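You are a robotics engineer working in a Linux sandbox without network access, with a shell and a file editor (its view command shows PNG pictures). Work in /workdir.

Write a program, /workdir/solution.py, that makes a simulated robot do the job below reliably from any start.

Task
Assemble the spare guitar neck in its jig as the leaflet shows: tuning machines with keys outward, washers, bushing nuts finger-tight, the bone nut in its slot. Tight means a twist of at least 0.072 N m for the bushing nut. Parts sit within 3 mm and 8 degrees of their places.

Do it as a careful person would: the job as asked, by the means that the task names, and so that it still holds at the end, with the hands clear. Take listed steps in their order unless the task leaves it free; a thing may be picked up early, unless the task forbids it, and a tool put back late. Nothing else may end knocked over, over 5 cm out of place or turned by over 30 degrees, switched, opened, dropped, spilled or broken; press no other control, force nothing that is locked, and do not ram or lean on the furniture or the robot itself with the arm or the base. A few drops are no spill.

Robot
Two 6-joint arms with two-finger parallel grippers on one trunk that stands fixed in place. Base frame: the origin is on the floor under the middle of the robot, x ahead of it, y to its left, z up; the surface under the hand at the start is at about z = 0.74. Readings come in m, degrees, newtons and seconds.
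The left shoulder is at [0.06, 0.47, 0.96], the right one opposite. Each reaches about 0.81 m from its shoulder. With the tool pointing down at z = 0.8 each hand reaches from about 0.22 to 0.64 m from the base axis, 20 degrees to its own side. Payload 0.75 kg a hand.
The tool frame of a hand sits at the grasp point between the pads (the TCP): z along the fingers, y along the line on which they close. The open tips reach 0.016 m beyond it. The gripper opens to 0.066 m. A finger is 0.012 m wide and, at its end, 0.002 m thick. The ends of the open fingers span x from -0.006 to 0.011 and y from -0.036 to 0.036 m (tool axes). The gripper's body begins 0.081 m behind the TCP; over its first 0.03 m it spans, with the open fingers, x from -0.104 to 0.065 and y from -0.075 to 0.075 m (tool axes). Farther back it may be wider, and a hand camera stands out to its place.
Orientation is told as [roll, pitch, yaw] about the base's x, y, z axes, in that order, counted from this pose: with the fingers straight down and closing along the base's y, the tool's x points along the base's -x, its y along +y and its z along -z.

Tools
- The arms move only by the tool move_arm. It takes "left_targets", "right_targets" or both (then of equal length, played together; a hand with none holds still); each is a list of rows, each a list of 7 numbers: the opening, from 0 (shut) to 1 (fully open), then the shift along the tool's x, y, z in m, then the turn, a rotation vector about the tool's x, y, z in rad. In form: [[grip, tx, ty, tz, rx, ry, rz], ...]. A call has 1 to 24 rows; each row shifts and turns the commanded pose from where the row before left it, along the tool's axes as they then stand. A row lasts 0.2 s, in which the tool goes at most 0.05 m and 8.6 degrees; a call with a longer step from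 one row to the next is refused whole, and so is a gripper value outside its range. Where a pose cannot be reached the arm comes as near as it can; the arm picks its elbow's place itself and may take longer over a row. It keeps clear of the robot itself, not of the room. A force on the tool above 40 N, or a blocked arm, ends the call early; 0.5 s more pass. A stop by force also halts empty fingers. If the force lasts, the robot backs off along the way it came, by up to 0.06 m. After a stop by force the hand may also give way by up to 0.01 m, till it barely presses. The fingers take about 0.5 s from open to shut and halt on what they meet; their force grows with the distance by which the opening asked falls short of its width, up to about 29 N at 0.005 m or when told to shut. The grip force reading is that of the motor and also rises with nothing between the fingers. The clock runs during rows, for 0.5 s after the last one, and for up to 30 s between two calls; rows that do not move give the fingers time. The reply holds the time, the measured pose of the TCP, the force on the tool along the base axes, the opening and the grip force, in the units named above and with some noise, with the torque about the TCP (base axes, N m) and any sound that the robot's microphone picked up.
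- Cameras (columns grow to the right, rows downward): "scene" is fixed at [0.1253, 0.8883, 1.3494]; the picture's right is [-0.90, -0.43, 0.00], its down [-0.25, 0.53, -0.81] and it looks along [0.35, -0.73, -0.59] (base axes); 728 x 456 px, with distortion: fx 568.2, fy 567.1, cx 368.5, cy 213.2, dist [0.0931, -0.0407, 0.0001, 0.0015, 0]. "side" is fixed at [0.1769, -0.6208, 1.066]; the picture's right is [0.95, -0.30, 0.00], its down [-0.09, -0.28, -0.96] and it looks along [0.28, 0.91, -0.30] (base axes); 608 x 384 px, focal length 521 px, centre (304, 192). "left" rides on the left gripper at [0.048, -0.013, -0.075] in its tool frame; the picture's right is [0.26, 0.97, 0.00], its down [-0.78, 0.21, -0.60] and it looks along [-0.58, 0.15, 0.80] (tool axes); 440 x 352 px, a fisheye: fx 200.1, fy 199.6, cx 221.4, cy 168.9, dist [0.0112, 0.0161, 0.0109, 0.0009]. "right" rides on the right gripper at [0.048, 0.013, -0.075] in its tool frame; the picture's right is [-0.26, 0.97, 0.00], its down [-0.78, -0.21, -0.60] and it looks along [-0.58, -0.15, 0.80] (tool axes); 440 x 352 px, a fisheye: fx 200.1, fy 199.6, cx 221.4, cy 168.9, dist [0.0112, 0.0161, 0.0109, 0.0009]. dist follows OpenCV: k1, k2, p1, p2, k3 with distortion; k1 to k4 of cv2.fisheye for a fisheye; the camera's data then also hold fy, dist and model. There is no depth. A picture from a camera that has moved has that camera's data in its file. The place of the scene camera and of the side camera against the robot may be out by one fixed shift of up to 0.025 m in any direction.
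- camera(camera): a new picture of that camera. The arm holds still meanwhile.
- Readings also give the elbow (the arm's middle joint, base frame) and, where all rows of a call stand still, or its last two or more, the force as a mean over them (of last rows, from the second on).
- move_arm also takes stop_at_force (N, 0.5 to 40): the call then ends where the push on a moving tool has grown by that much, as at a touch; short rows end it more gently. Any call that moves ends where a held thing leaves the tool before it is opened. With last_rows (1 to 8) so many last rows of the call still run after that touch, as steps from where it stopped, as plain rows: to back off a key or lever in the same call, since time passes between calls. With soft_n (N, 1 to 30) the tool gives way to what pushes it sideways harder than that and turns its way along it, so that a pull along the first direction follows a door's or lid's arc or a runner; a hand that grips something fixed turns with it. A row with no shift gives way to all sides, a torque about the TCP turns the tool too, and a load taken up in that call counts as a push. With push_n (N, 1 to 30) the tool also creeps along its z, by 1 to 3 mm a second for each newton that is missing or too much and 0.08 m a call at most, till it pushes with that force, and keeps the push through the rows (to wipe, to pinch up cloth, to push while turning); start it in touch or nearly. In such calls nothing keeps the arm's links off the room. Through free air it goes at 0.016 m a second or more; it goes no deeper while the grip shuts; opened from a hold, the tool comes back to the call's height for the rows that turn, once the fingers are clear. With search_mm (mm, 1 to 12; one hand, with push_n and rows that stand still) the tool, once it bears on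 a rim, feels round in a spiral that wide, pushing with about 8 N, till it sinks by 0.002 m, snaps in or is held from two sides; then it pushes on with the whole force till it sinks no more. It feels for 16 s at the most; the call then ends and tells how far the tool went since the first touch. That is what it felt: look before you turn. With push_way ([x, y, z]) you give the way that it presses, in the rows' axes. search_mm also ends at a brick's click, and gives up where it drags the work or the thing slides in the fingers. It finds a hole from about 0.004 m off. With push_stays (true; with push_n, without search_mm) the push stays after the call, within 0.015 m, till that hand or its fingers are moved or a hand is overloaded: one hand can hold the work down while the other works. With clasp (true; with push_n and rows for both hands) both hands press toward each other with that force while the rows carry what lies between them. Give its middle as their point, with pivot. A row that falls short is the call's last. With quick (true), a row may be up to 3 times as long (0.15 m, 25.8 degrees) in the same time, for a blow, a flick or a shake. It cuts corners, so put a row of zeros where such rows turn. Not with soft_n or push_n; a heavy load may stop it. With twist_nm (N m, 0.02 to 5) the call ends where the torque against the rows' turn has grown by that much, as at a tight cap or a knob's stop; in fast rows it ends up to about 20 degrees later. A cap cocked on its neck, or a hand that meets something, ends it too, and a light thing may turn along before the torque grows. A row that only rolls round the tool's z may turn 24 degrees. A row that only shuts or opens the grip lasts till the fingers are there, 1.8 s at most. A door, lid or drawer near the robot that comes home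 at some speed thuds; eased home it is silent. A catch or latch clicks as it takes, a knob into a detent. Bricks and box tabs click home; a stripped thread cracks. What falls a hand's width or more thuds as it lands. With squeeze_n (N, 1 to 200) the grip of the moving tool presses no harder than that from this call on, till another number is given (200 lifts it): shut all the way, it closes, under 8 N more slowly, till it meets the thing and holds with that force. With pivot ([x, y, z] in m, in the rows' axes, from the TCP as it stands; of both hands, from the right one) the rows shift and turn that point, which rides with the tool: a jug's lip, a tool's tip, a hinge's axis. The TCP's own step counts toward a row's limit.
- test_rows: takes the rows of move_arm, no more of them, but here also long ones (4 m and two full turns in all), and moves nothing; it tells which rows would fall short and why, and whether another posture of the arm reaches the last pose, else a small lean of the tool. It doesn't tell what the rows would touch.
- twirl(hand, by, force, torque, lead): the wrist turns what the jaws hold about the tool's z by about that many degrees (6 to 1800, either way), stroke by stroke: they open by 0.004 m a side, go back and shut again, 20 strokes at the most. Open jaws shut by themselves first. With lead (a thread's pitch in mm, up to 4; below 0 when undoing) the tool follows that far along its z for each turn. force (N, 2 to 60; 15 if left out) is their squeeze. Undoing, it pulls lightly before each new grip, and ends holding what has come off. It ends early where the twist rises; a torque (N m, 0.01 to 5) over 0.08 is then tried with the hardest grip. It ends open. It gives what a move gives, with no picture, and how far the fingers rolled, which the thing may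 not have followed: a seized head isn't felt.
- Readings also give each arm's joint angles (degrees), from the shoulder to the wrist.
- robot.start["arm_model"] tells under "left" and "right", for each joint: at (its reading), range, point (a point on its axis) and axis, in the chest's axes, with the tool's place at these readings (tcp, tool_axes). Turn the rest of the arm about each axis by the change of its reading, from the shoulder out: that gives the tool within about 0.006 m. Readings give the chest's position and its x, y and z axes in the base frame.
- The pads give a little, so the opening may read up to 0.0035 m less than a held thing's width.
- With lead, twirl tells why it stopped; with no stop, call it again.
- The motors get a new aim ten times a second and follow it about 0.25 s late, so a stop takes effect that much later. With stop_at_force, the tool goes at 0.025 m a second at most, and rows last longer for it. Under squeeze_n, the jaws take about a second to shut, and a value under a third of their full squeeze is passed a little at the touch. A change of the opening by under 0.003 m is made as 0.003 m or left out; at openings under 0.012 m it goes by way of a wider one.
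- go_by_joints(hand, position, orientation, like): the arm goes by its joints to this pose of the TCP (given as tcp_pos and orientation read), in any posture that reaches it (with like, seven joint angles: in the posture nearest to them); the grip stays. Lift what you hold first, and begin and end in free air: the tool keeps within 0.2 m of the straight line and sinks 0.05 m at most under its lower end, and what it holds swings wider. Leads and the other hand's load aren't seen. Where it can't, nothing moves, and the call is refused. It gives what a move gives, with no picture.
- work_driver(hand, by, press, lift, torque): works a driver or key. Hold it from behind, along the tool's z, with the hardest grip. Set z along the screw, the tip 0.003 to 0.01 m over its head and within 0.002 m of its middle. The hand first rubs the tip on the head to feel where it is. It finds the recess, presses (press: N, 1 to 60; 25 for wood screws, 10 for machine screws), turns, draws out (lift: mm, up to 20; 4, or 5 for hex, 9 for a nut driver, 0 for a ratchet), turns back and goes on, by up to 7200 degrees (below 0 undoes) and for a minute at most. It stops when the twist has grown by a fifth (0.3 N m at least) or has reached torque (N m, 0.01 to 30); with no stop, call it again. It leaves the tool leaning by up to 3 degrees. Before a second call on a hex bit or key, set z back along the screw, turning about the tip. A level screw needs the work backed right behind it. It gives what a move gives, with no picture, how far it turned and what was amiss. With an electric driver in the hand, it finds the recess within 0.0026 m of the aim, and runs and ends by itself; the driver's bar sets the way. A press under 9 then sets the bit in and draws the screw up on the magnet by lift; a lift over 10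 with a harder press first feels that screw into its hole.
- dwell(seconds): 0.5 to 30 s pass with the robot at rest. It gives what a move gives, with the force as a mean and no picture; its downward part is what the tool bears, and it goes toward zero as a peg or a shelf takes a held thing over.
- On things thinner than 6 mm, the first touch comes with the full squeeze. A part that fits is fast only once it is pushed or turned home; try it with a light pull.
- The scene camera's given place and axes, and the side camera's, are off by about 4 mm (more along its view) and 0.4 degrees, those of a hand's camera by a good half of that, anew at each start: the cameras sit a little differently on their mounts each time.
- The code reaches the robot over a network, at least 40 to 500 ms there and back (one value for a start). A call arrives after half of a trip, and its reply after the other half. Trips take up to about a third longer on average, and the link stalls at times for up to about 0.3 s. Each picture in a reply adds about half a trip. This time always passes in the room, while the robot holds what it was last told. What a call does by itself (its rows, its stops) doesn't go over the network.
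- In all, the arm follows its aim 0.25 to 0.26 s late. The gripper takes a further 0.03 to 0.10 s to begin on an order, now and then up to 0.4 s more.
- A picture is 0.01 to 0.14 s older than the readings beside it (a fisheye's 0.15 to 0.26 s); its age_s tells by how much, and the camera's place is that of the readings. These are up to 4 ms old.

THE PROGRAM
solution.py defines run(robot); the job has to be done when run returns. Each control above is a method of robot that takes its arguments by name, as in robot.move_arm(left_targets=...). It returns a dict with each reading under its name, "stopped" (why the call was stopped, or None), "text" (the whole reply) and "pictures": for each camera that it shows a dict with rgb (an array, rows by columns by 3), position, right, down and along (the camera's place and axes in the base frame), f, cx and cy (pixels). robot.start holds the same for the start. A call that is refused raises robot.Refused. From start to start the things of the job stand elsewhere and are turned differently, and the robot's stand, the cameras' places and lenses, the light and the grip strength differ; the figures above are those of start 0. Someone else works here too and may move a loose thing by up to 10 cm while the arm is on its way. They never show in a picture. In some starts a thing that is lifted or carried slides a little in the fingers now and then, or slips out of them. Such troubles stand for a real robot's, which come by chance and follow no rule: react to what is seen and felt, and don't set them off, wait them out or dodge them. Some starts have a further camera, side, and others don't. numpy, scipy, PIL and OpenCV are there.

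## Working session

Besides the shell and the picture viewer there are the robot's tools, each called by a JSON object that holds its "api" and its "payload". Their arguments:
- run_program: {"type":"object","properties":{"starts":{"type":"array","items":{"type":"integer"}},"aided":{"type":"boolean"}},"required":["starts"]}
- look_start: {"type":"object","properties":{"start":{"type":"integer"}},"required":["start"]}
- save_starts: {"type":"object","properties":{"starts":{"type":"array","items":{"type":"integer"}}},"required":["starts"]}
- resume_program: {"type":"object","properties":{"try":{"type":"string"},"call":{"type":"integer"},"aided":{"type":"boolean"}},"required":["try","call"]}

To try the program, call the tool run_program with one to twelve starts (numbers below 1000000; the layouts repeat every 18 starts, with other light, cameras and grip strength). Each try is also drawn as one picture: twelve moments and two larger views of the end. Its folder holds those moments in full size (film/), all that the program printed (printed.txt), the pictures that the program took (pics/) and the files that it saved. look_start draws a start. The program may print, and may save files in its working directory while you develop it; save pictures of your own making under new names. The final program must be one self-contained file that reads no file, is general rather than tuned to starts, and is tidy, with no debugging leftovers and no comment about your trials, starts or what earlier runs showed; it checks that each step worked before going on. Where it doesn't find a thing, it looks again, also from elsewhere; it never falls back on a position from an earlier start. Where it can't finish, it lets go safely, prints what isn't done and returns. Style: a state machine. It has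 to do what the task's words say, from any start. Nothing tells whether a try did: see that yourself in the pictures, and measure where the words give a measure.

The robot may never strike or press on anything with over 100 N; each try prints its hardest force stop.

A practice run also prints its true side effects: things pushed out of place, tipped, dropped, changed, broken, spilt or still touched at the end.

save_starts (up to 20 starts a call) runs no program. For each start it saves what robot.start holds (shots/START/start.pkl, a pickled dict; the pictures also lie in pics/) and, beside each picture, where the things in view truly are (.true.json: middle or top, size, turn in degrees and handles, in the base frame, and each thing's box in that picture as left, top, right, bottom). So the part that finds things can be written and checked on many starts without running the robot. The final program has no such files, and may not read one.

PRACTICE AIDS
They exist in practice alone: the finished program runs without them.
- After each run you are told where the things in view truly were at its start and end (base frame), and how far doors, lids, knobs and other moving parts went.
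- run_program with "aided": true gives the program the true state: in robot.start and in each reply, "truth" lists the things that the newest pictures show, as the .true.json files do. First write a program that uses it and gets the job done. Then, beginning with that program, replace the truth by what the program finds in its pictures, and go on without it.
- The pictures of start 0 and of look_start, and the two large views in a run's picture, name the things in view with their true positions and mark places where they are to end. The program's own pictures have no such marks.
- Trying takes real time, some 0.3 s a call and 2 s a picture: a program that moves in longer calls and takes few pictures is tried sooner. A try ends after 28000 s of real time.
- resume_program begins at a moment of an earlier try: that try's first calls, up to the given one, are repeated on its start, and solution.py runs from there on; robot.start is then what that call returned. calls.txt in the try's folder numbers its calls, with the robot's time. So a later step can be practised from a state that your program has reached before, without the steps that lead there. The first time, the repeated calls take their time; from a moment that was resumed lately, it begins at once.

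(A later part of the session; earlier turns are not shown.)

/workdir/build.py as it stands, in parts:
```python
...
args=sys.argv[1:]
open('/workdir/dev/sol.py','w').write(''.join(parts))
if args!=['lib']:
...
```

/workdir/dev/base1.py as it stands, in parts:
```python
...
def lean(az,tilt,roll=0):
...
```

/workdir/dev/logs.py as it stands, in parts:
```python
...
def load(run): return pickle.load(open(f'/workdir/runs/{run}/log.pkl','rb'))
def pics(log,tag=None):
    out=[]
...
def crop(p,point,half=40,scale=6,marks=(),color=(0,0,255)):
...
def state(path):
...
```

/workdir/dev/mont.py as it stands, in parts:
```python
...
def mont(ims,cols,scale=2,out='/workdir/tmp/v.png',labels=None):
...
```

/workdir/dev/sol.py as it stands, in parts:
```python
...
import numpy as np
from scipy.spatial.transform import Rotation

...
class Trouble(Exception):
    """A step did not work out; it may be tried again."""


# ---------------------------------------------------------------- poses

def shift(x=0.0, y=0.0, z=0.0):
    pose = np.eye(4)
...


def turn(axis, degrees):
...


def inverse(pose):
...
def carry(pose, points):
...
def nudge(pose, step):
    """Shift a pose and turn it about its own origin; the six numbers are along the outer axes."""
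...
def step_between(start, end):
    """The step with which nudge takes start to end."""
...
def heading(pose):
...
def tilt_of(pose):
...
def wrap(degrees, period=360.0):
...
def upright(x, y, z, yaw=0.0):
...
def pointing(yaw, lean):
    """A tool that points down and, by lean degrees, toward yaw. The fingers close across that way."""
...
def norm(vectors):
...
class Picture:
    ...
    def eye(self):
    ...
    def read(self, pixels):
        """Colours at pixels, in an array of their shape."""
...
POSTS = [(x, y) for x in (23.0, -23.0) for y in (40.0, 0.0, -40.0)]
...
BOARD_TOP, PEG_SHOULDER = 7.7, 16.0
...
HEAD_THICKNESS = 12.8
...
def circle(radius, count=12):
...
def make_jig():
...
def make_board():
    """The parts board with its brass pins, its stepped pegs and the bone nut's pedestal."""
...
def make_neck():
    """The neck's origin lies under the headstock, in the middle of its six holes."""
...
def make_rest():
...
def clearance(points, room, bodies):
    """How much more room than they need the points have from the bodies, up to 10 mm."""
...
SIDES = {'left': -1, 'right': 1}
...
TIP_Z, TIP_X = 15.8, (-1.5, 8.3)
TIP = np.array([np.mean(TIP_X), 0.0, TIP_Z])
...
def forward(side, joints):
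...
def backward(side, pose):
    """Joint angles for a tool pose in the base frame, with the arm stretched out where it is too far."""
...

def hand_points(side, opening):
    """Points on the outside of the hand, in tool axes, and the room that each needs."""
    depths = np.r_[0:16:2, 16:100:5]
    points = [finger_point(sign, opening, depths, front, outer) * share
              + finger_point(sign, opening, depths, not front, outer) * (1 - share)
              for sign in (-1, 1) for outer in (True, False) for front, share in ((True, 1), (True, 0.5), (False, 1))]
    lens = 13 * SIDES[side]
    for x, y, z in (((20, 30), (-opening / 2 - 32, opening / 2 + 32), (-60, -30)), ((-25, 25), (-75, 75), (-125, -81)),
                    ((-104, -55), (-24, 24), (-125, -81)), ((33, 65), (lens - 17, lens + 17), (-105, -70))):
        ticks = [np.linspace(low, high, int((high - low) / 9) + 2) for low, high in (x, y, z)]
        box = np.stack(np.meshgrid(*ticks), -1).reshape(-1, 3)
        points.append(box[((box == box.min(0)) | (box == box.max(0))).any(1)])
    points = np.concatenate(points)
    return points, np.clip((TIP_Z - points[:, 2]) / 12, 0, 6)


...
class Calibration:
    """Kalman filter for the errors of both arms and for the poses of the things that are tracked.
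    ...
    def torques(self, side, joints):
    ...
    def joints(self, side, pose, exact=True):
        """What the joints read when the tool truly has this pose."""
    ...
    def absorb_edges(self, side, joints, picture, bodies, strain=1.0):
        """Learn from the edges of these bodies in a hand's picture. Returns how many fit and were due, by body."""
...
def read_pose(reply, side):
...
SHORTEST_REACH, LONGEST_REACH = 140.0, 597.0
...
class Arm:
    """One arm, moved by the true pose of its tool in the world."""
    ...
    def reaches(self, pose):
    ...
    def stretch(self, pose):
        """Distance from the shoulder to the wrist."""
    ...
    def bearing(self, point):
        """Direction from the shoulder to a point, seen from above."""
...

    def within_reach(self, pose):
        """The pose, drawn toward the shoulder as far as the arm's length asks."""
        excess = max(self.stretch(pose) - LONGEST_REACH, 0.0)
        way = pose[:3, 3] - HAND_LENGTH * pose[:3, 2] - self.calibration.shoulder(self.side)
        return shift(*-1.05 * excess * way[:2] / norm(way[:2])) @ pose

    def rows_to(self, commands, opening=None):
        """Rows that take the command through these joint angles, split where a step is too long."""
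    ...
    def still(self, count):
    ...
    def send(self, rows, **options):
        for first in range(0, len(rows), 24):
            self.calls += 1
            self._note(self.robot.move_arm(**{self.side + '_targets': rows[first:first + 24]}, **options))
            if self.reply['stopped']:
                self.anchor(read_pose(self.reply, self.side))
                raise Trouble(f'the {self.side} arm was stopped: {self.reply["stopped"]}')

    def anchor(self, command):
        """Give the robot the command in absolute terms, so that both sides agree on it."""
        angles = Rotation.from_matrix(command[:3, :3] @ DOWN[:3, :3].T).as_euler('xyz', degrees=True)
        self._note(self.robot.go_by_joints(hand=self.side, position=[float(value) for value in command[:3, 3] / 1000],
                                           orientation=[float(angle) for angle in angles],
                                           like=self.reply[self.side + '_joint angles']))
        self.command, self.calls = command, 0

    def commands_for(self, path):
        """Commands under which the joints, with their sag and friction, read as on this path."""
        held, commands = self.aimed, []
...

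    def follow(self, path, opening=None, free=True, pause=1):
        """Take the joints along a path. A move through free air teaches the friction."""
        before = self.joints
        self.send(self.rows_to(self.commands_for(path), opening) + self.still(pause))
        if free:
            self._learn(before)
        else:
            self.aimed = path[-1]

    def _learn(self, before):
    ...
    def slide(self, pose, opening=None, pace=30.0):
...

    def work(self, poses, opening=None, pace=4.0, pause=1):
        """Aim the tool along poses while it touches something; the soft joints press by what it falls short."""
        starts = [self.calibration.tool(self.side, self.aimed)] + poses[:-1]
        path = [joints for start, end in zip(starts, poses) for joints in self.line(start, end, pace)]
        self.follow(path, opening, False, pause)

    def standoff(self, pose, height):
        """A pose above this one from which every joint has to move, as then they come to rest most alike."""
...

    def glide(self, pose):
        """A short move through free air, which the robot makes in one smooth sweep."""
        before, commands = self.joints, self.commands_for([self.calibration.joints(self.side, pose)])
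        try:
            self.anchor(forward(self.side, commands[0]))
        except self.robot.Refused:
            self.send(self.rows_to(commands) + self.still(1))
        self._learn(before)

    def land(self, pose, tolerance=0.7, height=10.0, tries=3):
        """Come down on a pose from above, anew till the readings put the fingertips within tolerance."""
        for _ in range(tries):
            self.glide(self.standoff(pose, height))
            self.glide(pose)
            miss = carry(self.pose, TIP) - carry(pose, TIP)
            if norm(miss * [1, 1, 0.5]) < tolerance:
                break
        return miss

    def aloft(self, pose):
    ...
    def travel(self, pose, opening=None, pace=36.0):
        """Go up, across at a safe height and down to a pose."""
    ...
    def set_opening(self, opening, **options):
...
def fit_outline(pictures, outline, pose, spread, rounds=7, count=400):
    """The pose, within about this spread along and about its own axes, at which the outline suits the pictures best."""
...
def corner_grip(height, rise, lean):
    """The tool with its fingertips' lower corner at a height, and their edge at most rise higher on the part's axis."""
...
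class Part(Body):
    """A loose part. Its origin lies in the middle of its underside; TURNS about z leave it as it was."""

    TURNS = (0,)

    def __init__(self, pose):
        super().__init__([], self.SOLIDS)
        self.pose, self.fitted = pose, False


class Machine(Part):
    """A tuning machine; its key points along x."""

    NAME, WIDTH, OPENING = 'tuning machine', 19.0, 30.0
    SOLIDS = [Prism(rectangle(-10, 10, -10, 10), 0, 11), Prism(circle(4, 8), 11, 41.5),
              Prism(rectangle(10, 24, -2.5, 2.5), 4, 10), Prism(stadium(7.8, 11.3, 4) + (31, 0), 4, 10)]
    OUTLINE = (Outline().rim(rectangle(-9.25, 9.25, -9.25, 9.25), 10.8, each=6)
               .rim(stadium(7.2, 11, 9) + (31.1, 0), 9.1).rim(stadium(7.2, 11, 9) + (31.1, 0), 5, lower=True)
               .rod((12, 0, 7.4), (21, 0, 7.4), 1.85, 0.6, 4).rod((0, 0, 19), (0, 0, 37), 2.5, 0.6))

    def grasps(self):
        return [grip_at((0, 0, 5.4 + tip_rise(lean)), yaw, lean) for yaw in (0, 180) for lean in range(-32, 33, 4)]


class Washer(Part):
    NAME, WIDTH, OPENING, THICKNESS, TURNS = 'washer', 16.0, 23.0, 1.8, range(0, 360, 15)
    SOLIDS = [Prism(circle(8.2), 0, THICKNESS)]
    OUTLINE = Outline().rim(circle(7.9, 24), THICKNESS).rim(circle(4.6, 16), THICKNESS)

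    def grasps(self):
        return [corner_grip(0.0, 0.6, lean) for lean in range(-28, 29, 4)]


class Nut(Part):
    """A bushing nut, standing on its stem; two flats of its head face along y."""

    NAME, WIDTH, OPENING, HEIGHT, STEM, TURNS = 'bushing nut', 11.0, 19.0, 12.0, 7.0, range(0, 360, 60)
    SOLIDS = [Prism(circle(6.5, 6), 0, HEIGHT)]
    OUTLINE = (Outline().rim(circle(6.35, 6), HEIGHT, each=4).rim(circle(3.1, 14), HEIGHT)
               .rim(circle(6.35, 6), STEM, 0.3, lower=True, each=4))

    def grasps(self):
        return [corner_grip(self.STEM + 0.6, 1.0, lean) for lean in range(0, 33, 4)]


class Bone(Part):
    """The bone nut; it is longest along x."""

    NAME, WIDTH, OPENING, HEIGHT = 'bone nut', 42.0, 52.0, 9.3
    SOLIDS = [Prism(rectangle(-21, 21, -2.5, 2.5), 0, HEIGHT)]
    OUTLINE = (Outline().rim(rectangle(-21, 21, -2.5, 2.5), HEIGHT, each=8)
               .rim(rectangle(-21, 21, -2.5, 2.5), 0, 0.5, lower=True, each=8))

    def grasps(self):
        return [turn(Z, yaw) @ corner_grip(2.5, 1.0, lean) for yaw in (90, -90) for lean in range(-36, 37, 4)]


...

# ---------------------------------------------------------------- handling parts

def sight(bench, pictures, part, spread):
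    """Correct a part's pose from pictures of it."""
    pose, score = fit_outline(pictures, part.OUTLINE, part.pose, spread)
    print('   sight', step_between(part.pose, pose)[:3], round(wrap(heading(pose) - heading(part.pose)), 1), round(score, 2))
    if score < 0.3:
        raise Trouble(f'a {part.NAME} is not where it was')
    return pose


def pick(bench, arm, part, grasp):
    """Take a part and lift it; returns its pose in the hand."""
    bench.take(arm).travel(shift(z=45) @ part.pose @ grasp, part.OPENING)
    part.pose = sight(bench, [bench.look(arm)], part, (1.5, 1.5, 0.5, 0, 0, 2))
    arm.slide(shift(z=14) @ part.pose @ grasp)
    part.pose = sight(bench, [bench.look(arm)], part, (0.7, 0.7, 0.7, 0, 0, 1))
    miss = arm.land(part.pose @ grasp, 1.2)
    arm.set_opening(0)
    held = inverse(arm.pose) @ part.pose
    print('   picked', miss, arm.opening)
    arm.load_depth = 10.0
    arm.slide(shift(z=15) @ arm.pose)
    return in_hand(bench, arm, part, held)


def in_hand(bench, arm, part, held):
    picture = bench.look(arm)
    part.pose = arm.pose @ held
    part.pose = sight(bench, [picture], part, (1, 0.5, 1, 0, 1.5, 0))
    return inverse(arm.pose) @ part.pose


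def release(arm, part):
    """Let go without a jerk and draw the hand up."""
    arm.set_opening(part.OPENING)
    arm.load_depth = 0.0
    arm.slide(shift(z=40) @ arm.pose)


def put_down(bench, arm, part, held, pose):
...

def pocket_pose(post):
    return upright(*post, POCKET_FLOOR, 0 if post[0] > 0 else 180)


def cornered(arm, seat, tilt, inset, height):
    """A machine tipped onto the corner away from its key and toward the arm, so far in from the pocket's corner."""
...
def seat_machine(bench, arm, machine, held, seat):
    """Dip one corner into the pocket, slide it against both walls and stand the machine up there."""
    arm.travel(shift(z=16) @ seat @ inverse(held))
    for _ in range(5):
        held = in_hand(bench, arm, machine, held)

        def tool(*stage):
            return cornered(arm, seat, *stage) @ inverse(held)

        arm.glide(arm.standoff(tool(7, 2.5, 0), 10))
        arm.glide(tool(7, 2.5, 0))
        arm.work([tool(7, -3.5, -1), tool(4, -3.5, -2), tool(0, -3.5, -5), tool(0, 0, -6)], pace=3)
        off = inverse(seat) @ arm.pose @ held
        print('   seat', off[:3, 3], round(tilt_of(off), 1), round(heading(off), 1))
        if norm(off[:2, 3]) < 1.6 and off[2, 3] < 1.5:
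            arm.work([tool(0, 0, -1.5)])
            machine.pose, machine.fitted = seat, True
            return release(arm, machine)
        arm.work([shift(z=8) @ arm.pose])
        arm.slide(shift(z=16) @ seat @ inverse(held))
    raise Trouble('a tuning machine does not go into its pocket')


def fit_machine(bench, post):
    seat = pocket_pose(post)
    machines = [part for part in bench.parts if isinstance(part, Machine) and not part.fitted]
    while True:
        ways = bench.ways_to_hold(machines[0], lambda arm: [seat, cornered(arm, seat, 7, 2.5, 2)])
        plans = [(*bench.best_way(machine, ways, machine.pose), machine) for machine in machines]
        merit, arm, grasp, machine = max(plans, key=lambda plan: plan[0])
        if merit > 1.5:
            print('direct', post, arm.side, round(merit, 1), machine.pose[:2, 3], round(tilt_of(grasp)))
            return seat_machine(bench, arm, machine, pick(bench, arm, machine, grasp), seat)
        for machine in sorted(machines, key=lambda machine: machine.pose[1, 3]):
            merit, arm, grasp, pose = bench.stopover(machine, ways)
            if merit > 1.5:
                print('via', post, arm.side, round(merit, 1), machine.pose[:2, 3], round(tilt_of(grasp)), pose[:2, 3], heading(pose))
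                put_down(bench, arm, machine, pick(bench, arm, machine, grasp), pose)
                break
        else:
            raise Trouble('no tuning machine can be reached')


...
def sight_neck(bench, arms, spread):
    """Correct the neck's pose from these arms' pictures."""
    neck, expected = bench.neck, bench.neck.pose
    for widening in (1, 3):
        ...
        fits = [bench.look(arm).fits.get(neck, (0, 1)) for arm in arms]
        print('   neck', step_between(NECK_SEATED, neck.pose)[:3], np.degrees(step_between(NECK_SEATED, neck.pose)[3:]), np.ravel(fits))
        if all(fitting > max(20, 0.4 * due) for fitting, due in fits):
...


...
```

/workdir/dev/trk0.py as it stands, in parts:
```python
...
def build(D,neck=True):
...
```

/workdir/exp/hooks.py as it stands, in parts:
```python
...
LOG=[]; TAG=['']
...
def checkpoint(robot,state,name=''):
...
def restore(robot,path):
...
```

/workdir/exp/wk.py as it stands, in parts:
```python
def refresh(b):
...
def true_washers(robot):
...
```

```bash
cd /workdir
cat > tmp/a.py <<'EOF'
import sys,glob,json; sys.path.insert(0,'/workdir/dev')
from logs import *
for s in range(18):
    seen={}
    for f in glob.glob(f'/workdir/shots/{s}/**/*.true.json',recursive=True):
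        d=json.load(open(f)); d=d['things'] if isinstance(d,dict) and 'things' in d else d
        for t in d: seen[(t['name'],tuple(t['centre']))]=t
    n=[t for t in seen.values() if t['name']=='guitar neck'][0]
    o=np.array(n['centre'])*1000-[115.9,240.25,35]; o[2]=740
    W=sorted([(np.array(t['centre'])*1000-o-[-134.1,35,0],t) for t in seen.values() if t['name']=='washer'],key=lambda e:e[0][1])
    print(s,' '.join('(%.0f,%.0f,%.0f%s)'%(*p,'' if t['tilt']<3 else ' T%d y%d'%(t['tilt'],t['yaw'])) for p,t in W))
    N=sorted([(np.array(t['centre'])*1000-o,t) for t in seen.values() if t['name']=='bushing nut'],key=lambda e:e[0][1])
    print('     N',' '.join('(%.0f,%.0f,%.0f%s)'%(*p,'' if t['tilt']<3 else ' T%d'%(t['tilt'])) for p,t in N))
EOF
python3 tmp/a.py; cat exp/w1.py
```

```text
0 (20,-75,17) (-20,-39,9) (20,-3,17) (20,33,17) (-8,66,9) (-0,107,9)
     N (87,280,6) (-153,465,6)
1 (-6,-81,9) (34,-36,9) (-11,-21,9) (-7,34,9) (-1,77,9) (24,118,9)
     N (63,121,6) (-59,307,6)
2 (-3,-52,9) (-5,-2,9) (-7,33,9) (33,55,9) (-12,78,9) (8,115,9)
     N (-57,-5,6) (63,372,6)
3 (9,-73,13 T36 y-95) (20,-39,17) (20,-3,17) (6,32,9) (20,69,17) (-8,104,9)
     N (-114,-143,6) (-88,306,6)
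4 (-13,-74,13 T36 y-84) (6,-38,9) (-9,-5,9) (-15,33,14 T39 y-97) (20,69,17) (2,105,9)
     N (-13,-138,6) (-75,416,6)
5 (-10,-72,9) (3,-34,9) (-1,3,9) (33,47,9) (-4,78,9) (1,116,9)
     N (-148,-104,14) (52,135,6)
6 (20,-75,17) (5,-35,9) (20,-3,17) (20,33,17) (-9,66,9) (-13,105,13 T35 y-90)
     N (-16,-105,6) (91,115,6)
7 (33,-71,9) (20,-39,17) (-8,-6,9) (32,67,13 T32 y-92) (-8,76,9) (-5,109,9)
     N (-143,-30,14) (-169,373,6)
8 (32,-68,9) (-12,-56,9) (2,-1,9) (20,33,17) (-12,41,9) (-15,79,9)
     N (-67,70,6) (70,371,6)
9 (20,-75,17) (20,-39,17) (6,-5,9) (20,33,17) (-0,83,9) (30,118,9)
     N (52,156,6) (-94,283,6)
10 (-3,-73,9) (6,-38,9) (6,-1,9) (-6,44,9) (5,82,9) (33,115,9)
     N (-126,308,6) (62,327,6)
11 (34,-75,9) (-3,-35,9) (20,-3,17) (-9,35,9) (20,69,17) (-9,112,9)
     N (-190,197,6 T180) (73,319,6)
12 (-6,-78,9) (20,-39,17) (8,-2,13 T34 y-97) (-5,32,9) (1,83,9) (23,118,9)
     N (-96,217,6) (72,388,6)
13 (-6,-77,9) (20,-39,17) (20,-3,17) (-7,34,9) (20,69,17) (31,108,13 T35 y-84)
     N (-72,169,6 T180) (68,283,6 T180)
14 (-3,-75,9) (-3,-36,9) (31,-4,13 T35 y-88) (6,37,9) (-5,80,9) (8,116,9)
     N (-113,244,6) (70,348,6 T180)
15 (32,-67,9) (30,-34,13 T35 y-82) (-5,6,9) (-16,46,9) (20,69,17) (-3,111,9)
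     N (52,296,6) (52,340,6)
16 (-10,-79,9) (31,-40,13 T35 y-96) (20,-3,17) (-12,11,9) (-0,68,9) (2,103,9)
     N (-55,50,6) (-120,173,14)
17 (20,-75,17) (-16,-41,14 T40 y-95) (31,-2,13 T36 y-87) (20,33,17) (20,69,17) (20,105,17)
     N (-77,-137,6) (-66,83,6)
def refresh(b):
    for old,new in zip(b.bodies,[make_jig(),make_board(),make_neck(),make_rest()]):
        pose=old.pose; old.__dict__.update(new.__dict__); old.pose=pose
def true_washers(robot):
    out=[]
    for t in true_things(robot,'washer'):
        T=t['pose'].copy(); T[2,3]=(7.7 if T[2,3]<10 else 16 if T[2,3]<20 else T[2,3]-.9); out.append((T,t['tilt']))
    return out
def experiment(robot):
    b=restore(robot,'/workdir/runs/023_start0/state_244.pkl'); cal=b.calibration; refresh(b)
    robot.truth=pickle.load(open('/workdir/runs/018_start0/log.pkl','rb'))[0]['reply']['truth']; W=[Washer(T) for T,_ in true_washers(robot)]; b.parts+=W
    for post in POSTS:
        TAG[0]='washer%d_%d'%post
        seat=b.neck.pose@shift(*post,HEAD_THICKNESS); plans=[]
        for arm in b.arms:
            for g in W[0].grasps():
                m,end=b.best_turn(arm,W[0],g,seat,lambda T:[T,shift(z=20)@T])
                if m>0:
                    for w in W:
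                        if not w.fitted:
                            m2,start=b.best_turn(arm,w,g,w.pose); plans.append((min(m,m2),arm,g,w,start,end))
        m,arm,g,w,start,end=max(plans,key=lambda p:p[0]); w.pose=start
        print(post,arm.side,round(m,1),'lean',round(180-tilt_of(g))*int(np.sign(g[0,2])),start[:3,3],round(heading(start)),round(heading(end)))
        b.take(arm).travel(shift(z=40)@w.pose@g,w.OPENING)
        w.pose=sight(b,[b.look(arm)],w,(1.5,1.5,0,0,0,0))
        arm.slide(shift(z=14)@w.pose@g)
        w.pose=sight(b,[b.look(arm)],w,(.7,.7,0,0,0,0))
        miss=arm.land(shift(z=1.5)@w.pose@g,.7)
        arm.work([shift(z=-3 if w.pose[2,3]<12 else -1)@w.pose@g],pace=2)
        arm.set_opening(0); held=inverse(arm.pose)@w.pose
        print('   picked',miss,(inverse(w.pose)@arm.pose@inverse(g))[:3,3],arm.opening)
        arm.work([shift(z=8)@arm.pose]); arm.slide(shift(z=12)@arm.pose)
        p=b.look(arm); w.pose=arm.pose@held; w.pose=sight(b,[p],w,(1,.3,.3,0,3,0)); held=inverse(arm.pose)@w.pose
        print('   tilt',np.degrees(step_between(inverse(g),held)[3:]))
        arm.travel(shift(z=26)@end@inverse(held))
        p=b.look(arm); w.pose=arm.pose@held; w.pose=sight(b,[p],w,(.5,.3,.3,0,2,0)); held=inverse(arm.pose)@w.pose
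        end[:3,3]=carry(b.neck.pose,(*post,HEAD_THICKNESS))
        tool=end@g; tool[:3,3]+=end[:3,3]-(tool@held)[:3,3]
        low=min(carry(tool,[(x,0,TIP_Z) for x in TIP_X])[:,2]); tool=shift(z=max(end[2,3]-low,0))@tool
        miss=arm.land(shift(z=1.5)@tool,.5,12)
        arm.work([shift(z=-1.5)@tool],pace=2); at=(arm.pose@held)[:3,3]-end[:3,3]
        arm.set_opening(w.OPENING); arm.work([shift(z=6)@arm.pose]); arm.slide(shift(z=22)@arm.pose)
        w.pose=end; w.fitted=True; p=b.look(arm); pose,score=fit_outline([p],w.OUTLINE,end,(1,1,0,0,0,0))
        t=min(true_washers(robot)+[(np.eye(4),0)],key=lambda t:norm(t[0][:3,3]-end[:3,3]))
        print('   placed',miss,at,'seen',pose[:2,3]-end[:2,3],round(score,2),'true',t[0][:3,3],t[1])
    checkpoint(robot,b,'washers'); print(b.neck.pose[:3,3])
```

```bash
cd /workdir; python3 - <<'EOF'
import re
def sub(f,a,b):
    s=open(f).read(); assert s.count(a)==1,(f,a,s.count(a)); open(f,'w').write(s.replace(a,b))
sub('src/a_geometry.py','''    """A step did not work out; it may be tried again."""
''','''    """A step did not work out; it may be tried again."""


class Stopped(Trouble):
    """The robot ended a move early."""
''')
sub('src/d_arm.py','''            if self.reply['stopped']:
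                self.anchor(read_pose(self.reply, self.side))
                raise Trouble(f'the {self.side} arm was stopped: {self.reply["stopped"]}')
''','''            if self.reply['stopped']:
                reason = self.reply['stopped']
                self.stay()
                raise Stopped(reason)

    def stay(self):
        """Command the arm to remain where it is, without pressing on anything."""
        self.ways = np.zeros(6)
        lag = self.friction.lag(self.calibration.torques(self.side, self.joints), self.ways)
        try:
            self.anchor(forward(self.side, self.joints - lag))
        except self.robot.Refused:
            self.command = read_pose(self.reply, self.side)
''')
sub('src/d_arm.py','''    def follow(self, path, opening=None, free=True, pause=1):
        """Take the joints along a path. A move through free air teaches the friction."""
        before = self.joints
        self.send(self.rows_to(self.commands_for(path), opening) + self.still(pause))
''','''    def follow(self, path, opening=None, free=True, pause=1, lead=0, **options):
        """Take the joints along a path, lead rows after the fingers. A move through free air teaches the friction."""
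        before, rows = self.joints, self.rows_to(self.commands_for(path), opening)
        self.send(self.still(lead) + rows + self.still(pause), **options)
''')
sub('src/d_arm.py','''    def work(self, poses, opening=None, pace=4.0, pause=1):''','''    def work(self, poses, opening=None, pace=4.0, **options):''')
sub('src/d_arm.py','''self.follow(path, opening, False, pause)''','''self.follow(path, opening, False, **options)''')
sub('src/d_arm.py','''    def land(self, pose, tolerance=0.7, height=10.0, tries=3):
        """Come down on a pose from above, anew till the readings put the fingertips within tolerance."""
        for _ in range(tries):
            self.glide(self.standoff(pose, height))
            self.glide(pose)
            miss = carry(self.pose, TIP) - carry(pose, TIP)
            if norm(miss * [1, 1, 0.5]) < tolerance:
                break
        return miss
''','''    def land(self, pose, tolerance=0.7, height=10.0, press=0.0, tries=4):
        """Come down on a pose from above, anew till the readings put the fingertips within tolerance.

        With press, the tool aims that much deeper, so as to be sure to touch what lies there.
        """
        aim = shift(z=-press) @ pose
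        for attempt in range(tries):
            self.glide(self.standoff(aim, height + press))
            self.glide(aim, free=not press)
            miss = carry(self.pose, TIP) - carry(pose, TIP)
            if norm([miss[0], miss[1], 0.5 * (miss[2] - np.clip(miss[2], -press, 0))]) < tolerance * (1 + attempt / 4):
                break
            aim = shift(*-0.5 * np.clip(miss, -2, 2) * [1, 1, not press]) @ aim
        return miss
''')
sub('src/d_arm.py','''    def glide(self, pose):
        """A short move through free air, which the robot makes in one smooth sweep."""''','''    def glide(self, pose, free=True):
        """A short move, which the robot makes in one smooth sweep."""''')
sub('src/d_arm.py','''            self.send(self.rows_to(commands) + self.still(1))
        self._learn(before)
''','''            self.send(self.rows_to(commands) + self.still(1))
        if free:
            self._learn(before)
''')
sub('src/d_arm.py','''    def within_reach(self, pose):''','''    def least_lean(self, poses_for):
        """The smallest lean of the tool with which it reaches all the poses that poses_for gives for that lean."""
        return next((lean for lean in range(0, 46, 2) if all(map(self.reaches, poses_for(lean)))), np.inf)

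    def within_reach(self, pose):''')
EOF
cat > src/f_shop.py <<'EOF'


# ---------------------------------------------------------------- the bench: what stands where, and what can be done

class Bench:
    """Both arms and everything on the table."""

    def __init__(self, robot):
        self.jig, self.board, self.neck, self.rest = self.bodies = [make_jig(), make_board(), make_neck(), make_rest()]
        self.calibration = Calibration(robot.start, self.bodies)
        self.arms = [Arm(robot, side, self.calibration) for side in SIDES]
        self.left, self.right = self.arms
        self.parts = []

    def look(self, arm, strain=1.0):
        """A picture from an arm's camera, which also tells where that arm truly is."""
        picture = arm.picture()
        picture.fits = self.calibration.absorb_edges(arm.side, arm.joints, picture, self.bodies, strain)
        return picture

    def take(self, arm):
        """Send the other arm out of this one's way."""
        for other in self.arms:
            home = self.calibration.base @ shift(300, -380 * SIDES[other.side], 930) @ pointing(20 * SIDES[other.side], 0)
            if other is not arm and norm(other.pose[:3, 3] - home[:3, 3]) > 40:
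                other.travel(home)
        return arm

    def loose(self, kind):
        return [part for part in self.parts if isinstance(part, kind) and not part.fitted]

    def on_headstock(self, post, height=0.0, yaw=0.0):
        return upright(*carry(self.neck.pose, (*post, HEAD_THICKNESS + height)), yaw)

    def room(self, arm, pose, opening, spared, heights=(3, 12, 30)):
        """Clearance of a hand that comes down to a pose, from everything but the spared things."""
        points, needed = hand_points(arm.side, opening)
        points = np.concatenate([carry(pose, points) + height * Z for height in heights])
        needed, low = np.tile(needed, len(heights)), points[:, 2] < 75
        if not low.any():
            return 10.0
        obstacles = [thing for thing in self.bodies + self.parts if thing not in spared]
        return min(clearance(points[low], needed[low], obstacles), (points[:, 2] - needed).min())

    def merit(self, arm, part, grasp, poses):
        """How well an arm can hold a part by a grasp in all these poses; below zero where it can't."""
        if not all(arm.reaches(pose @ grasp) for pose in poses):
            return -10.0
        room = min(self.room(arm, pose @ grasp, part.OPENING, [part]) for pose in poses)
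        slack = LONGEST_REACH - max(arm.stretch(pose @ grasp) for pose in poses)
        roll = abs(self.calibration.joints(arm.side, poses[0] @ grasp, exact=False)[5])
        ease = min(slack, 10) / 10 + 1.5 * abs((poses[0] @ grasp)[2, 2]) ** 4 - 0.1 * roll
        return room if room < 0 else min(room, 3.0) + ease

    def best_turn(self, arm, part, grasp, pose):
        """Of the poses that are alike for a part, the best for a grasp, with its merit."""
        poses = [pose @ turn(Z, angle) for angle in part.TURNS]
        return max(((self.merit(arm, part, grasp, [pose]), pose) for pose in poses), key=lambda entry: entry[0])

    def ways(self, part, rate, pose=None):
        """Arms and grasps for a part in a pose, the best first, each with the merit that rate gives it."""
        ways = [(rate(arm, grasp), arm, grasp)
                for arm in self.arms for grasp in part.grasps(part.pose if pose is None else pose)]
        return sorted((way for way in ways if way[0] > 0), key=lambda way: -way[0])

    def best_way(self, part, ways, pose):
        """Of these ways, the best that also works where the part has this pose."""
        best = (0.0, None, None)
        for merit, arm, grasp in ways:
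            if merit > best[0]:
                best = max(best, (min(merit, self.best_turn(arm, part, grasp, pose)[0]), arm, grasp), key=lambda way: way[0])
        return best

    def stopover(self, part, rate):
        """How to take a part and where to put it down, so that it can be taken on well: merit, arm, grasp, pose."""
        first_ways = self.ways(part, lambda arm, grasp: self.best_turn(arm, part, grasp, part.pose)[0])
        last_ways = self.ways(part, rate, np.eye(4))
        corners = np.concatenate([np.r_[prism.lower, prism.upper] for prism in part.solids])
        others = [thing for thing in self.bodies + self.parts if thing is not part]
        best = (0.0, None, None, None)
        for x, y in [(-68, y) for y in (50, 25, 75, 0, 100, -25, 125, 150)] + [part.pose[:2, 3]]:
            for yaw in range(0, 360 // len(part.TURNS), 15):
                pose = upright(x, y, 0, yaw)
                room = clearance(carry(pose, corners), 2.0, others)
                if room > best[0]:
                    onward = self.best_way(part, last_ways, pose)[0]
                    if onward > best[0]:
                        merit, arm, grasp = self.best_way(part, first_ways, pose)
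                        best = max(best, (min(merit, onward, room), arm, grasp, pose), key=lambda way: way[0])
            if best[0] > 3:
                break
        return best

    def choose(self, kind, posts, rate):
        """The next move for parts of a kind: part, post, arm, grasp and, if it has to go in two stages, a stopover.

        The parts are shared out among the posts so that as many as possible go straight there.
        """
        parts = self.loose(kind)
        if not parts:
            raise Trouble(f'no loose {kind.NAME} is in sight')
        rates = [remembered(functools.partial(rate, post)) for post in posts]
        plans = []
        for part in parts:
            taking = remembered(lambda arm, grasp: self.best_turn(arm, part, grasp, part.pose)[0])
            plans.append([(self.ways(part, lambda arm, grasp: giving(arm, grasp) > 0 and min(
                giving(arm, grasp), taking(arm, grasp))) + [(0.0, None, None)])[0] for giving in rates])
        merits = np.array([[plan[0] for plan in row] for row in plans])
        pairs = sorted(zip(*linear_sum_assignment(-np.sqrt(merits))), key=lambda pair: pair[1])
        for row, column in pairs:
            if merits[row, column] > 1.5:
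                return parts[row], posts[column], *plans[row][column][1:], None
        for row, column in sorted(pairs, key=lambda pair: parts[pair[0]].pose[1, 3]):
            merit, arm, grasp, pose = self.stopover(parts[row], rates[column])
            if merit > max(merits[row, column], 0.0):
                return parts[row], posts[column], arm, grasp, pose
            if merits[row, column] > 0:
                return parts[row], posts[column], *plans[row][column][1:], None
        raise Trouble(f'no {kind.NAME} can be reached')


def remembered(rate):
    """The same rating of an arm and a grasp, worked out only once for each."""
    known = {}

    def recall(arm, grasp):
        key = arm.side, grasp.tobytes()
        if key not in known:
            known[key] = rate(arm, grasp)
        return known[key]

    return recall
EOF
sed -i 's/^from scipy.spatial.transform import Rotation/from scipy.optimize import linear_sum_assignment\nfrom scipy.spatial.transform import Rotation/' src/a_geometry.py
sed -i 's/^def hand_points(side, opening):/@functools.lru_cache(64)\ndef hand_points(side, opening):/' src/c_hand.py
python3 - <<'EOF'
def sub(f,a,b):
    s=open(f).read(); assert s.count(a)==1,(f,a,s.count(a)); open(f,'w').write(s.replace(a,b))
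f='/workdir/src/e_parts.py'
s=open(f).read().replace('def grasps(self):','def grasps(self, pose):'); open(f,'w').write(s)
sub(f,'''    """A loose part. Its origin lies in the middle of its underside; TURNS about z leave it as it was."""

    TURNS = (0,)
''','''    """A loose part. Its origin lies in the middle of its underside; TURNS about z leave it as it was.

    The fingers come down at OPENING, within AIM of their place and PRESS beyond it, and read GRIP once they hold it.
    """

    TURNS, AIM, PRESS = (0,), 0.8, 0.0
''')
sub(f,"NAME, WIDTH, OPENING = 'tuning machine', 19.0, 30.0","NAME, GRIP, OPENING, AIM = 'tuning machine', (16.5, 21.0), 30.0, 1.2")
sub(f,"NAME, WIDTH, OPENING, THICKNESS, TURNS = 'washer', 16.0, 23.0, 1.8, range(0, 360, 15)","NAME, GRIP, OPENING, PRESS = 'washer', (12.5, 16.5), 22.0, 2.5\n    THICKNESS, TURNS = 1.8, range(0, 360, 24)")
sub(f,"        return [corner_grip(0.0, 0.6, lean) for lean in range(-28, 29, 4)]","""        lies_flat = pose[2, 3] < BOARD_TOP + 1.5
        return [corner_grip(0.0, 0.6, lean) for lean in range(0, 13 if lies_flat else 29, 4)]""")
sub(f,"NAME, WIDTH, OPENING, HEIGHT, STEM, TURNS = 'bushing nut', 11.0, 19.0, 12.0, 7.0, range(0, 360, 60)","NAME, GRIP, OPENING = 'bushing nut', (9.0, 11.6), 18.0\n    HEIGHT, STEM, TURNS = 12.0, 7.0, range(0, 360, 60)")
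sub(f,"NAME, WIDTH, OPENING, HEIGHT = 'bone nut', 42.0, 52.0, 9.3","NAME, GRIP, OPENING, HEIGHT = 'bone nut', (38.0, 44.0), 52.0, 9.3")
EOF
grep -n "WIDTH" src/*.py; python3 - <<'EOF'
s=open('/workdir/src/g_skills.py').read()
i=s.index('def pocket_pose'); j=s.index('def fit_machine')
new='''

# ---------------------------------------------------------------- handling parts

def sight(pictures, part, spread):
    """Correct a part's pose from pictures of it."""
    pose, score = fit_outline(pictures, part.OUTLINE, part.pose, spread)
    debug('sight', part.NAME, step_between(part.pose, pose)[:3], np.degrees(step_between(part.pose, pose)[3:]), round(score, 2))
    if score < 0.3:
        raise Trouble(f'a {part.NAME} is not where it was')
    part.pose = pose


def centred(held):
    """A part's pose in the hand once the pads have squared it and drawn it to their middle."""
    return nudge(held, np.r_[0, -held[1, 3], 0, np.cross(held[:3, 1] * np.sign(held[1, 1]), Y)])


def in_hand(bench, arm, part, held):
    """Look how a part lies in the hand."""
    picture = bench.look(arm)
    if not part.GRIP[0] < arm.opening < part.GRIP[1]:
        raise Trouble(f'the fingers have lost a {part.NAME}')
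    part.pose = arm.pose @ held
    sight([picture], part, (1, 0.3, 0.7, 0, 2, 0))
    return inverse(arm.pose) @ part.pose


def pick(bench, arm, part, grasp):
    """Take a part and lift it; returns its pose in the hand."""
    part.pose = bench.best_turn(arm, part, grasp, part.pose)[1]
    bench.take(arm).travel(shift(z=40) @ part.pose @ grasp, part.OPENING)
    sight([bench.look(arm)], part, 2 * part.doubt())
    arm.slide(shift(z=14) @ part.pose @ grasp)
    sight([bench.look(arm)], part, part.doubt())
    miss = arm.land(part.pose @ grasp, part.AIM, press=part.PRESS)
    debug('landed', miss)
    if norm(miss[:2]) > 3 or miss[2] > 2.5:
        raise Trouble(f'the fingers do not get down round a {part.NAME}')
    arm.set_opening(0)
    held = centred(inverse(arm.pose) @ part.pose)
    debug('picked', (inverse(arm.pose) @ part.pose)[:3, 3] - inverse(grasp)[:3, 3], arm.opening)
    arm.load_depth = 10.0
    arm.slide(shift(z=15) @ arm.pose)
    return in_hand(bench, arm, part, held)


def release(arm, part):
    """Let go without a jerk and draw the hand up."""
    arm.set_opening(part.OPENING)
    arm.load_depth = 0.0
    arm.slide(shift(z=30) @ arm.pose)


def put_down(bench, arm, part, grasp, held, pose):
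    pose = bench.best_turn(arm, part, grasp, pose)[1]
    arm.travel(shift(z=14) @ pose @ inverse(held))
    held = in_hand(bench, arm, part, held)
    arm.land(pose @ inverse(held), 2.0, press=2.0)
    part.pose = arm.pose @ held
    part.pose = upright(*part.pose[:2, 3], pose[2, 3], heading(part.pose))
    release(arm, part)


def fetch(bench, kind, posts, rate):
    """Get a part of this kind into a hand that can take it to one of the posts: part, post, arm and pose in the hand."""
    for _ in range(4):
        part, post, arm, grasp, stopover = bench.choose(kind, posts, rate)
        debug('fetch', kind.NAME, part.pose[:3, 3], post, arm.side, round(180 - tilt_of(grasp)), None if stopover is None else stopover[:2, 3])
        held = pick(bench, arm, part, grasp)
        if stopover is None:
            return part, post, arm, held
        put_down(bench, arm, part, grasp, held, stopover)
    raise Trouble(f'no {kind.NAME} can be brought to its place')


# ---------------------------------------------------------------- tuning machines

'''+s[i:j]+'''def fit_machine(bench, post):
    seat, model = pocket_pose(post), Machine(np.eye(4))

    def rate(_, arm, grasp):
        return bench.merit(arm, model, grasp, [seat, cornered(arm, seat, 7, 2.5, 2)])

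    machine, _, arm, held = fetch(bench, Machine, [post], rate)
    seat_machine(bench, arm, machine, held, seat)
'''
new=new.replace("print('   seat',","debug('seat',")
open('/workdir/src/g_skills.py','w').write(new)
s=open('/workdir/src/h_neck.py').read().replace("print('   neck',","debug('neck',"); open('/workdir/src/h_neck.py','w').write(s)
def sub(f,a,b):
    s=open(f).read(); assert s.count(a)==1,(f,a,s.count(a)); open(f,'w').write(s.replace(a,b))
f='/workdir/src/e_parts.py'
sub(f,'''        self.pose, self.fitted = pose, False
''','''        self.pose, self.fitted = pose, False

    def doubt(self):
        """Spread of a lying part's pose, in mm and degrees along and about its own axes."""
        return np.array([0.8, 0.8, 0.3, 0, 0, 1.0])
''')
sub(f,'''    def grasps(self, pose):
        lies_flat''','''    def doubt(self):
        leaning = 3.0 * (tilt_of(self.pose) > 10)
        return np.array([0.8, 0.8, 0.2 * leaning, leaning, leaning, 0])

    def grasps(self, pose):
        lies_flat''')
sub(f,'''    def grasps(self, pose):
        return [corner_grip(self.STEM''','''    def doubt(self):
        return np.array([0.8, 0.8, 0, 0, 0, 5.0])

    def grasps(self, pose):
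        return [corner_grip(self.STEM''')
EOF
cat > src/i_fasten.py <<'EOF'


# ---------------------------------------------------------------- washers and bushing nuts

POST_HEIGHT = 17.5
THREAD_START, NUT_HOME = -0.8, Washer.THICKNESS - Nut.STEM
TIGHTENING_TWIST = 0.11
STROKE = np.linspace(30, -30, 9)


def lean_at_post(bench, arm, post):
    """How far a tool has to lean to put something on a post."""
    yaw = arm.bearing(post)
    return arm.least_lean(lambda lean: [bench.on_headstock(post, height, yaw) @ shift(3) @ corner_grip(0, 1, lean)
                                        for height in (0, POST_HEIGHT + 18)])


def lean_of(grasp):
    return np.degrees(np.arctan2(grasp[0, 2], -grasp[2, 2]))


def fit_washer(bench, posts):
    """Put a washer on one of the posts; returns that post."""
    leans = {(arm, post): lean_at_post(bench, arm, post) for arm in bench.arms for post in posts}
    washer, post, arm, held = fetch(bench, Washer, posts,
                                    lambda post, arm, grasp: 6 - max(leans[arm, post] - lean_of(grasp), 0) / 5)

    def placing():
        """The tool that holds the washer round the post, as level as it can and just touching the headstock."""
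        tool = pointing(arm.bearing(post), max(leans[arm, post], lean_of(inverse(held))))
        low = np.r_[carry(tool @ held, washer.solids[0].lower), carry(tool, [(x, 0, TIP_Z) for x in TIP_X])][:, 2].min()
        middle = carry(tool @ held, Washer.THICKNESS / 2 * Z)
        return bench.on_headstock(post) @ shift(-middle[0], -middle[1], -low) @ tool

    arm.travel(shift(z=POST_HEIGHT + 6) @ placing())
    for _ in range(3):
        held = in_hand(bench, arm, washer, held)
        hover = arm.land(shift(z=POST_HEIGHT) @ placing(), 0.8, 6)
        arm.glide(placing())
        miss = carry(arm.pose, TIP) - carry(placing(), TIP)
        debug('washer', hover, miss, round(tilt_of(arm.pose @ held)))
        if miss[2] < 3:
            break
        arm.slide(shift(z=POST_HEIGHT + 6) @ placing())
    else:
        raise Trouble('a washer does not go over its post')
    release(arm, washer)
    picture = bench.look(arm)
    washer.pose = bench.on_headstock(post)
    sight([picture], washer, (1, 1, 0, 0, 0, 0))
    if norm((washer.pose - bench.on_headstock(post))[:3, 3]) > 2.5:
        raise Trouble('a washer has missed its post')
    washer.fitted = True
    return post


def start_nut(bench, posts):
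    """Set a nut on one of the posts and start its thread; returns the nut and the post."""
    leans = {(arm, post): lean_at_post(bench, arm, post) for arm in bench.arms for post in posts}
    nut, post, arm, held = fetch(bench, Nut, posts,
                                 lambda post, arm, grasp: (lean_of(grasp) > leans[arm, post] - 1) * (6 - lean_of(grasp) / 12))

    def tool(height, yaw=0.0):
        return bench.on_headstock(post, height, arm.bearing(post) + yaw) @ inverse(held)

    def depth():
        return (inverse(bench.on_headstock(post)) @ arm.pose @ held)[2, 3]

    arm.travel(tool(POST_HEIGHT + 7))
    for _ in range(3):
        held = in_hand(bench, arm, nut, held)
        hover = arm.land(tool(POST_HEIGHT + 1.5), 0.6, 6)
        arm.glide(tool(-3), free=False)
        debug('nut', hover, round(depth(), 1))
        if depth() < 4:
            break
        arm.slide(tool(POST_HEIGHT + 7))
    else:
        raise Trouble('a bushing nut does not go over its post')
    swing = [yaw for yaw in STROKE if arm.reaches(shift(z=3) @ tool(0, yaw))]
    for attempt in range(4):
        arm.work([tool(-5 - 2 * attempt, yaw) for yaw in [yaw for yaw in swing[::-1] if yaw > 0 or attempt] + swing[1:]], pace=40)
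        debug('swing', len(swing), round(depth(), 1))
        if depth() < THREAD_START + 1.2:
            break
    arm.stay()
    nut.pose, nut.fitted = bench.on_headstock(post, THREAD_START, heading(arm.pose @ held)), True
    release(arm, nut)
    return nut, post


def nut_height(bench, arm, nut, post):
    """Look how far above the headstock the end of a nut's stem stands."""
    picture = bench.look(arm)
    nut.pose = bench.on_headstock(post, -2.5, heading(nut.pose))
    sight([picture], nut, (0.3, 0.3, 2, 0, 0, 20))
    return (inverse(bench.on_headstock(post)) @ nut.pose)[2, 3]


def tighten_nut(bench, nut, post):
    """Run a nut down by sixths of a turn, with the leaning hand swinging about its axis, till it takes the twist."""
    def tool(arm, lean, yaw):
        return bench.on_headstock(post, Washer.THICKNESS + 1.2, arm.bearing(post) + yaw) @ corner_grip(0, 1.2, lean)

    leans = {arm: arm.least_lean(lambda lean: [shift(z=10) @ tool(arm, lean, yaw) for yaw in (-33, 33)]) for arm in bench.arms}
    arm = min(bench.arms, key=leans.get)
    bench.take(arm).travel(shift(z=14) @ tool(arm, leans[arm], STROKE[0]), nut.OPENING)
    debug('tighten', post, arm.side, leans[arm], round(nut_height(bench, arm, nut, post), 1))
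    arm.land(tool(arm, leans[arm], STROKE[0]), 1.0)
    bias, twists = np.zeros(3), 0
    for stroke in range(60):
        poses = [shift(*-bias) @ tool(arm, leans[arm], yaw) for yaw in STROKE]
        try:
            arm.work(poses[1:], 0, pace=40, lead=1, twist_nm=TIGHTENING_TWIST)
            gripped = arm.opening
        except Stopped as stop:
            twists += 'torque' in str(stop)
            gripped = str(stop)[:60]
        done = np.argmin([abs(wrap(heading(arm.pose) - heading(pose))) for pose in poses])
        arm.work(poses[done::-1], nut.OPENING, pace=40, lead=1)
        miss = carry(arm.pose, TIP) - carry(tool(arm, leans[arm], STROKE[0]), TIP)
        bias = np.clip(bias + 0.4 * miss, -3, 3)
        debug('stroke', stroke, gripped, miss)
        if stroke % 6 == 5 or twists >= 2:
            arm.anchor(arm.command)
            height = nut_height(bench, arm, nut, post)
            debug('height', round(height, 1))
            if twists >= 2:
                break
    arm.slide(shift(z=30) @ arm.pose)
EOF
cat >> src/a_geometry.py <<'EOF'
EOF
cat >> exp/hooks.py <<'EOF'
def debug(*a):
    t=' '.join(str(np.round(x,1) if isinstance(x,(np.ndarray,float)) and a[0]!='sight' else x) for x in a)
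    n=next((e['n'] for e in LOG[::-1] if 'n' in e),0)
    with open('debug.txt','a') as f: f.write('%d %s\n'%(n,t))
EOF
python3 - <<'EOF'
s=open('/workdir/build.py').read()
s=s.replace("open('/workdir/dev/sol.py','w').write(''.join(parts))","open('/workdir/dev/sol.py','w').write(''.join(parts)+'\\n\\ndef debug(*a): pass\\n')")
open('/workdir/build.py','w').write(s)
EOF
cat > exp/w2.py <<'EOF'
def experiment(robot):
    b=restore(robot,'/workdir/runs/023_start0/state_244.pkl'); cal=b.calibration; refresh(b)
    robot.truth=pickle.load(open('/workdir/runs/018_start0/log.pkl','rb'))[0]['reply']['truth']; b.parts+=[Washer(T) for T,_ in true_washers(robot)]
    posts=list(POSTS)
    while posts:
        TAG[0]='washer%d'%len(posts)
        try: post=fit_washer(b,posts)
        except Trouble as e:
            print('TROUBLE',e); break
        posts.remove(post)
        t=min(true_washers(robot)+[(np.eye(4),0)],key=lambda t:norm(t[0][:2,3]-post)); print(post,'true',t[0][:3,3],t[1])
    checkpoint(robot,b,'washers')
EOF
python3 build.py exp/e1.py exp/common.py exp/wk.py exp/w2.py
```

```text
(no output)
```

{"api": "resume_program", "payload": {"try": "023_start0", "call": 244, "aided": true}}

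```text
start 0: the program ran to its end; ended at 538 s after 19 calls; force stops 0; side effects: nk washer5 is still touched; picture: runs/034_start0/film.png
truly, at the start (base frame, m): guitar neck middle [0.633, 0.215, 0.775], turned -90.0 degrees; tuning machine middle [0.39, 0.483, 0.76], turned 97.0 degrees; washer middle [0.383, 0.117, 0.749], turned -96.0 degrees; tuning machine middle [0.358, 0.346, 0.76], turned -98.0 degrees; washer middle [0.375, 0.076, 0.749], turned -71.0 degrees; tuning machine middle [0.436, 0.217, 0.76], turned 27.0 degrees; washer middle [0.403, 0.043, 0.757], turned -90.0 degrees; tuning machine middle [0.403, 0.398, 0.76], turned -80.0 degrees; washer middle [0.403, 0.007, 0.757], turned -90.0 degrees; tuning machine middle [0.433, 0.559, 0.76], turned -110.0 degrees; washer middle [0.363, -0.029, 0.749], turned -91.0 degrees; tuning machine middle [0.347, 0.27, 0.76], turned -62.0 degrees; washer middle [0.403, -0.065, 0.757], turned -90.0 degrees; bone nut middle [0.383, -0.103, 0.76], turned -90.0 degrees; bushing nut middle [0.364, 0.44, 0.746], turned 124.0 degrees; bushing nut middle [0.604, 0.255, 0.746], turned -33.0 degrees
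truly, at the end (base frame, m): guitar neck middle [0.518, 0.215, 0.783], turned -90.0 degrees; tuning machine middle [0.48, -0.065, 0.78], turned 90.0 degrees; washer middle [0.383, 0.117, 0.749], turned -96.0 degrees; tuning machine middle [0.554, -0.065, 0.78], turned -90.0 degrees; washer middle [0.375, 0.076, 0.749], turned -71.0 degrees; tuning machine middle [0.554, 0.015, 0.78], turned -91.0 degrees; washer middle [0.403, 0.043, 0.757], turned -90.0 degrees; tuning machine middle [0.48, 0.015, 0.78], turned 89.0 degrees; washer middle [0.403, 0.007, 0.757], turned -90.0 degrees; tuning machine middle [0.48, -0.025, 0.78], turned 89.0 degrees; washer middle [0.363, -0.029, 0.749], turned -91.0 degrees; tuning machine middle [0.554, -0.025, 0.78], turned -90.0 degrees; washer middle [0.54, 0.014, 0.811], turned -71.0 degrees; bone nut middle [0.383, -0.103, 0.76], turned -90.0 degrees; bushing nut middle [0.364, 0.44, 0.746], turned 124.0 degrees; bushing nut middle [0.604, 0.255, 0.746], turned -33.0 degrees
TROUBLE a washer is not where it was
== checkpoint washers call 263 t=538
```

```bash
cd /workdir; cat $(ls -d runs/* | tail -1)/debug.txt
```

```text
0 fetch washer [-114.1  -39.8   16. ] (23.0, 40.0) left 20 None
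247 sight washer [-0.34  0.98 -0.  ] [0. 0. 0.] 1.29
249 sight washer [ 0.08 -0.07 -0.  ] [0. 0. 0.] 1.39
253 landed [ 0.5  0.4 -1. ]
254 picked [-0.3 -0.3 -1. ] 14.6
256 sight washer [ 0.37 -0.38  0.51] [-2.15 -0.96 -0.  ] 1.06
258 sight washer [-0.46  0.07 -0.41] [ 1.65  1.76 -0.  ] 1.51
261 washer [-0.   0.7 -0.2] [ 1.9 -1.8 10.5] 3
263 sight washer [ 0.46 -0.57  0.08] [-1.88 -1.98 -0.  ] 0.15
```

```bash
cd /workdir; cat > tmp/a.py <<'EOF'
import sys; sys.path.insert(0,'/workdir/dev')
from logs import *
log=load('034_start0'); b=state('034_start0/state_263.pkl')
ims=[]
for p in pics(log)[-2:]:
    post=carry(b.neck.pose,(23,40,12.8))
    ims.append(crop(p,post+[0,0,10],60,5,[[post,post+[0,0,17.5]],post+np.c_[circle(4.6,24),np.zeros(24)]]))
mont(ims,2,1); print(b.neck.pose[:3,3],tilt_of(b.neck.pose))
for e in log:
    if e.get('n',0)>256 and 'command' in e: print(e['n'],e['kind'],carry(e['pose'],TIP),np.degrees(e['joints']),np.degrees(e['joints']-backward('left',e['command'])),e['ways'])
EOF
python3 tmp/a.py
```

```text
[-0.1   0.19 31.17] 0.35570814771868026
257 move_arm [27.62 40.99 68.73] [-43.24  59.37  40.34  -0.04  57.57  -2.04] [ 0.02  0.53  0.71 -0.08 -0.23  0.24] [ 1.  1.  1.  1. -1. -1.]
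259 go_by_joints [23.71 37.26 66.84] [-43.18  58.93  41.66  -1.98  56.31   0.75] [-0.43  2.81 -0.31  0.44  0.73 -0.58] [ 1. -1.  1. -1. -1.  1.]
260 go_by_joints [25.38 38.51 62.92] [-43.51  60.3   39.47  -0.09  57.91  -1.73] [ 0.28  0.85  0.68 -0.11  0.39  0.44] [-1.  1. -1.  1.  1. -1.]
261 go_by_joints [27.3  35.99 56.07] [-43.6   60.52  40.7    0.07  55.27  -1.78] [ 0.21 -0.24  0.21  0.05  0.19  0.39] [-1.  1.  1.  1. -1. -1.]
262 move_arm [25.47 37.35 69.02] [-43.59  59.97  39.    -0.04  58.51  -1.82] [ 0.22  2.72  0.52 -0.06  0.32  0.34] [-1. -1. -1.  1.  1. -1.]
```

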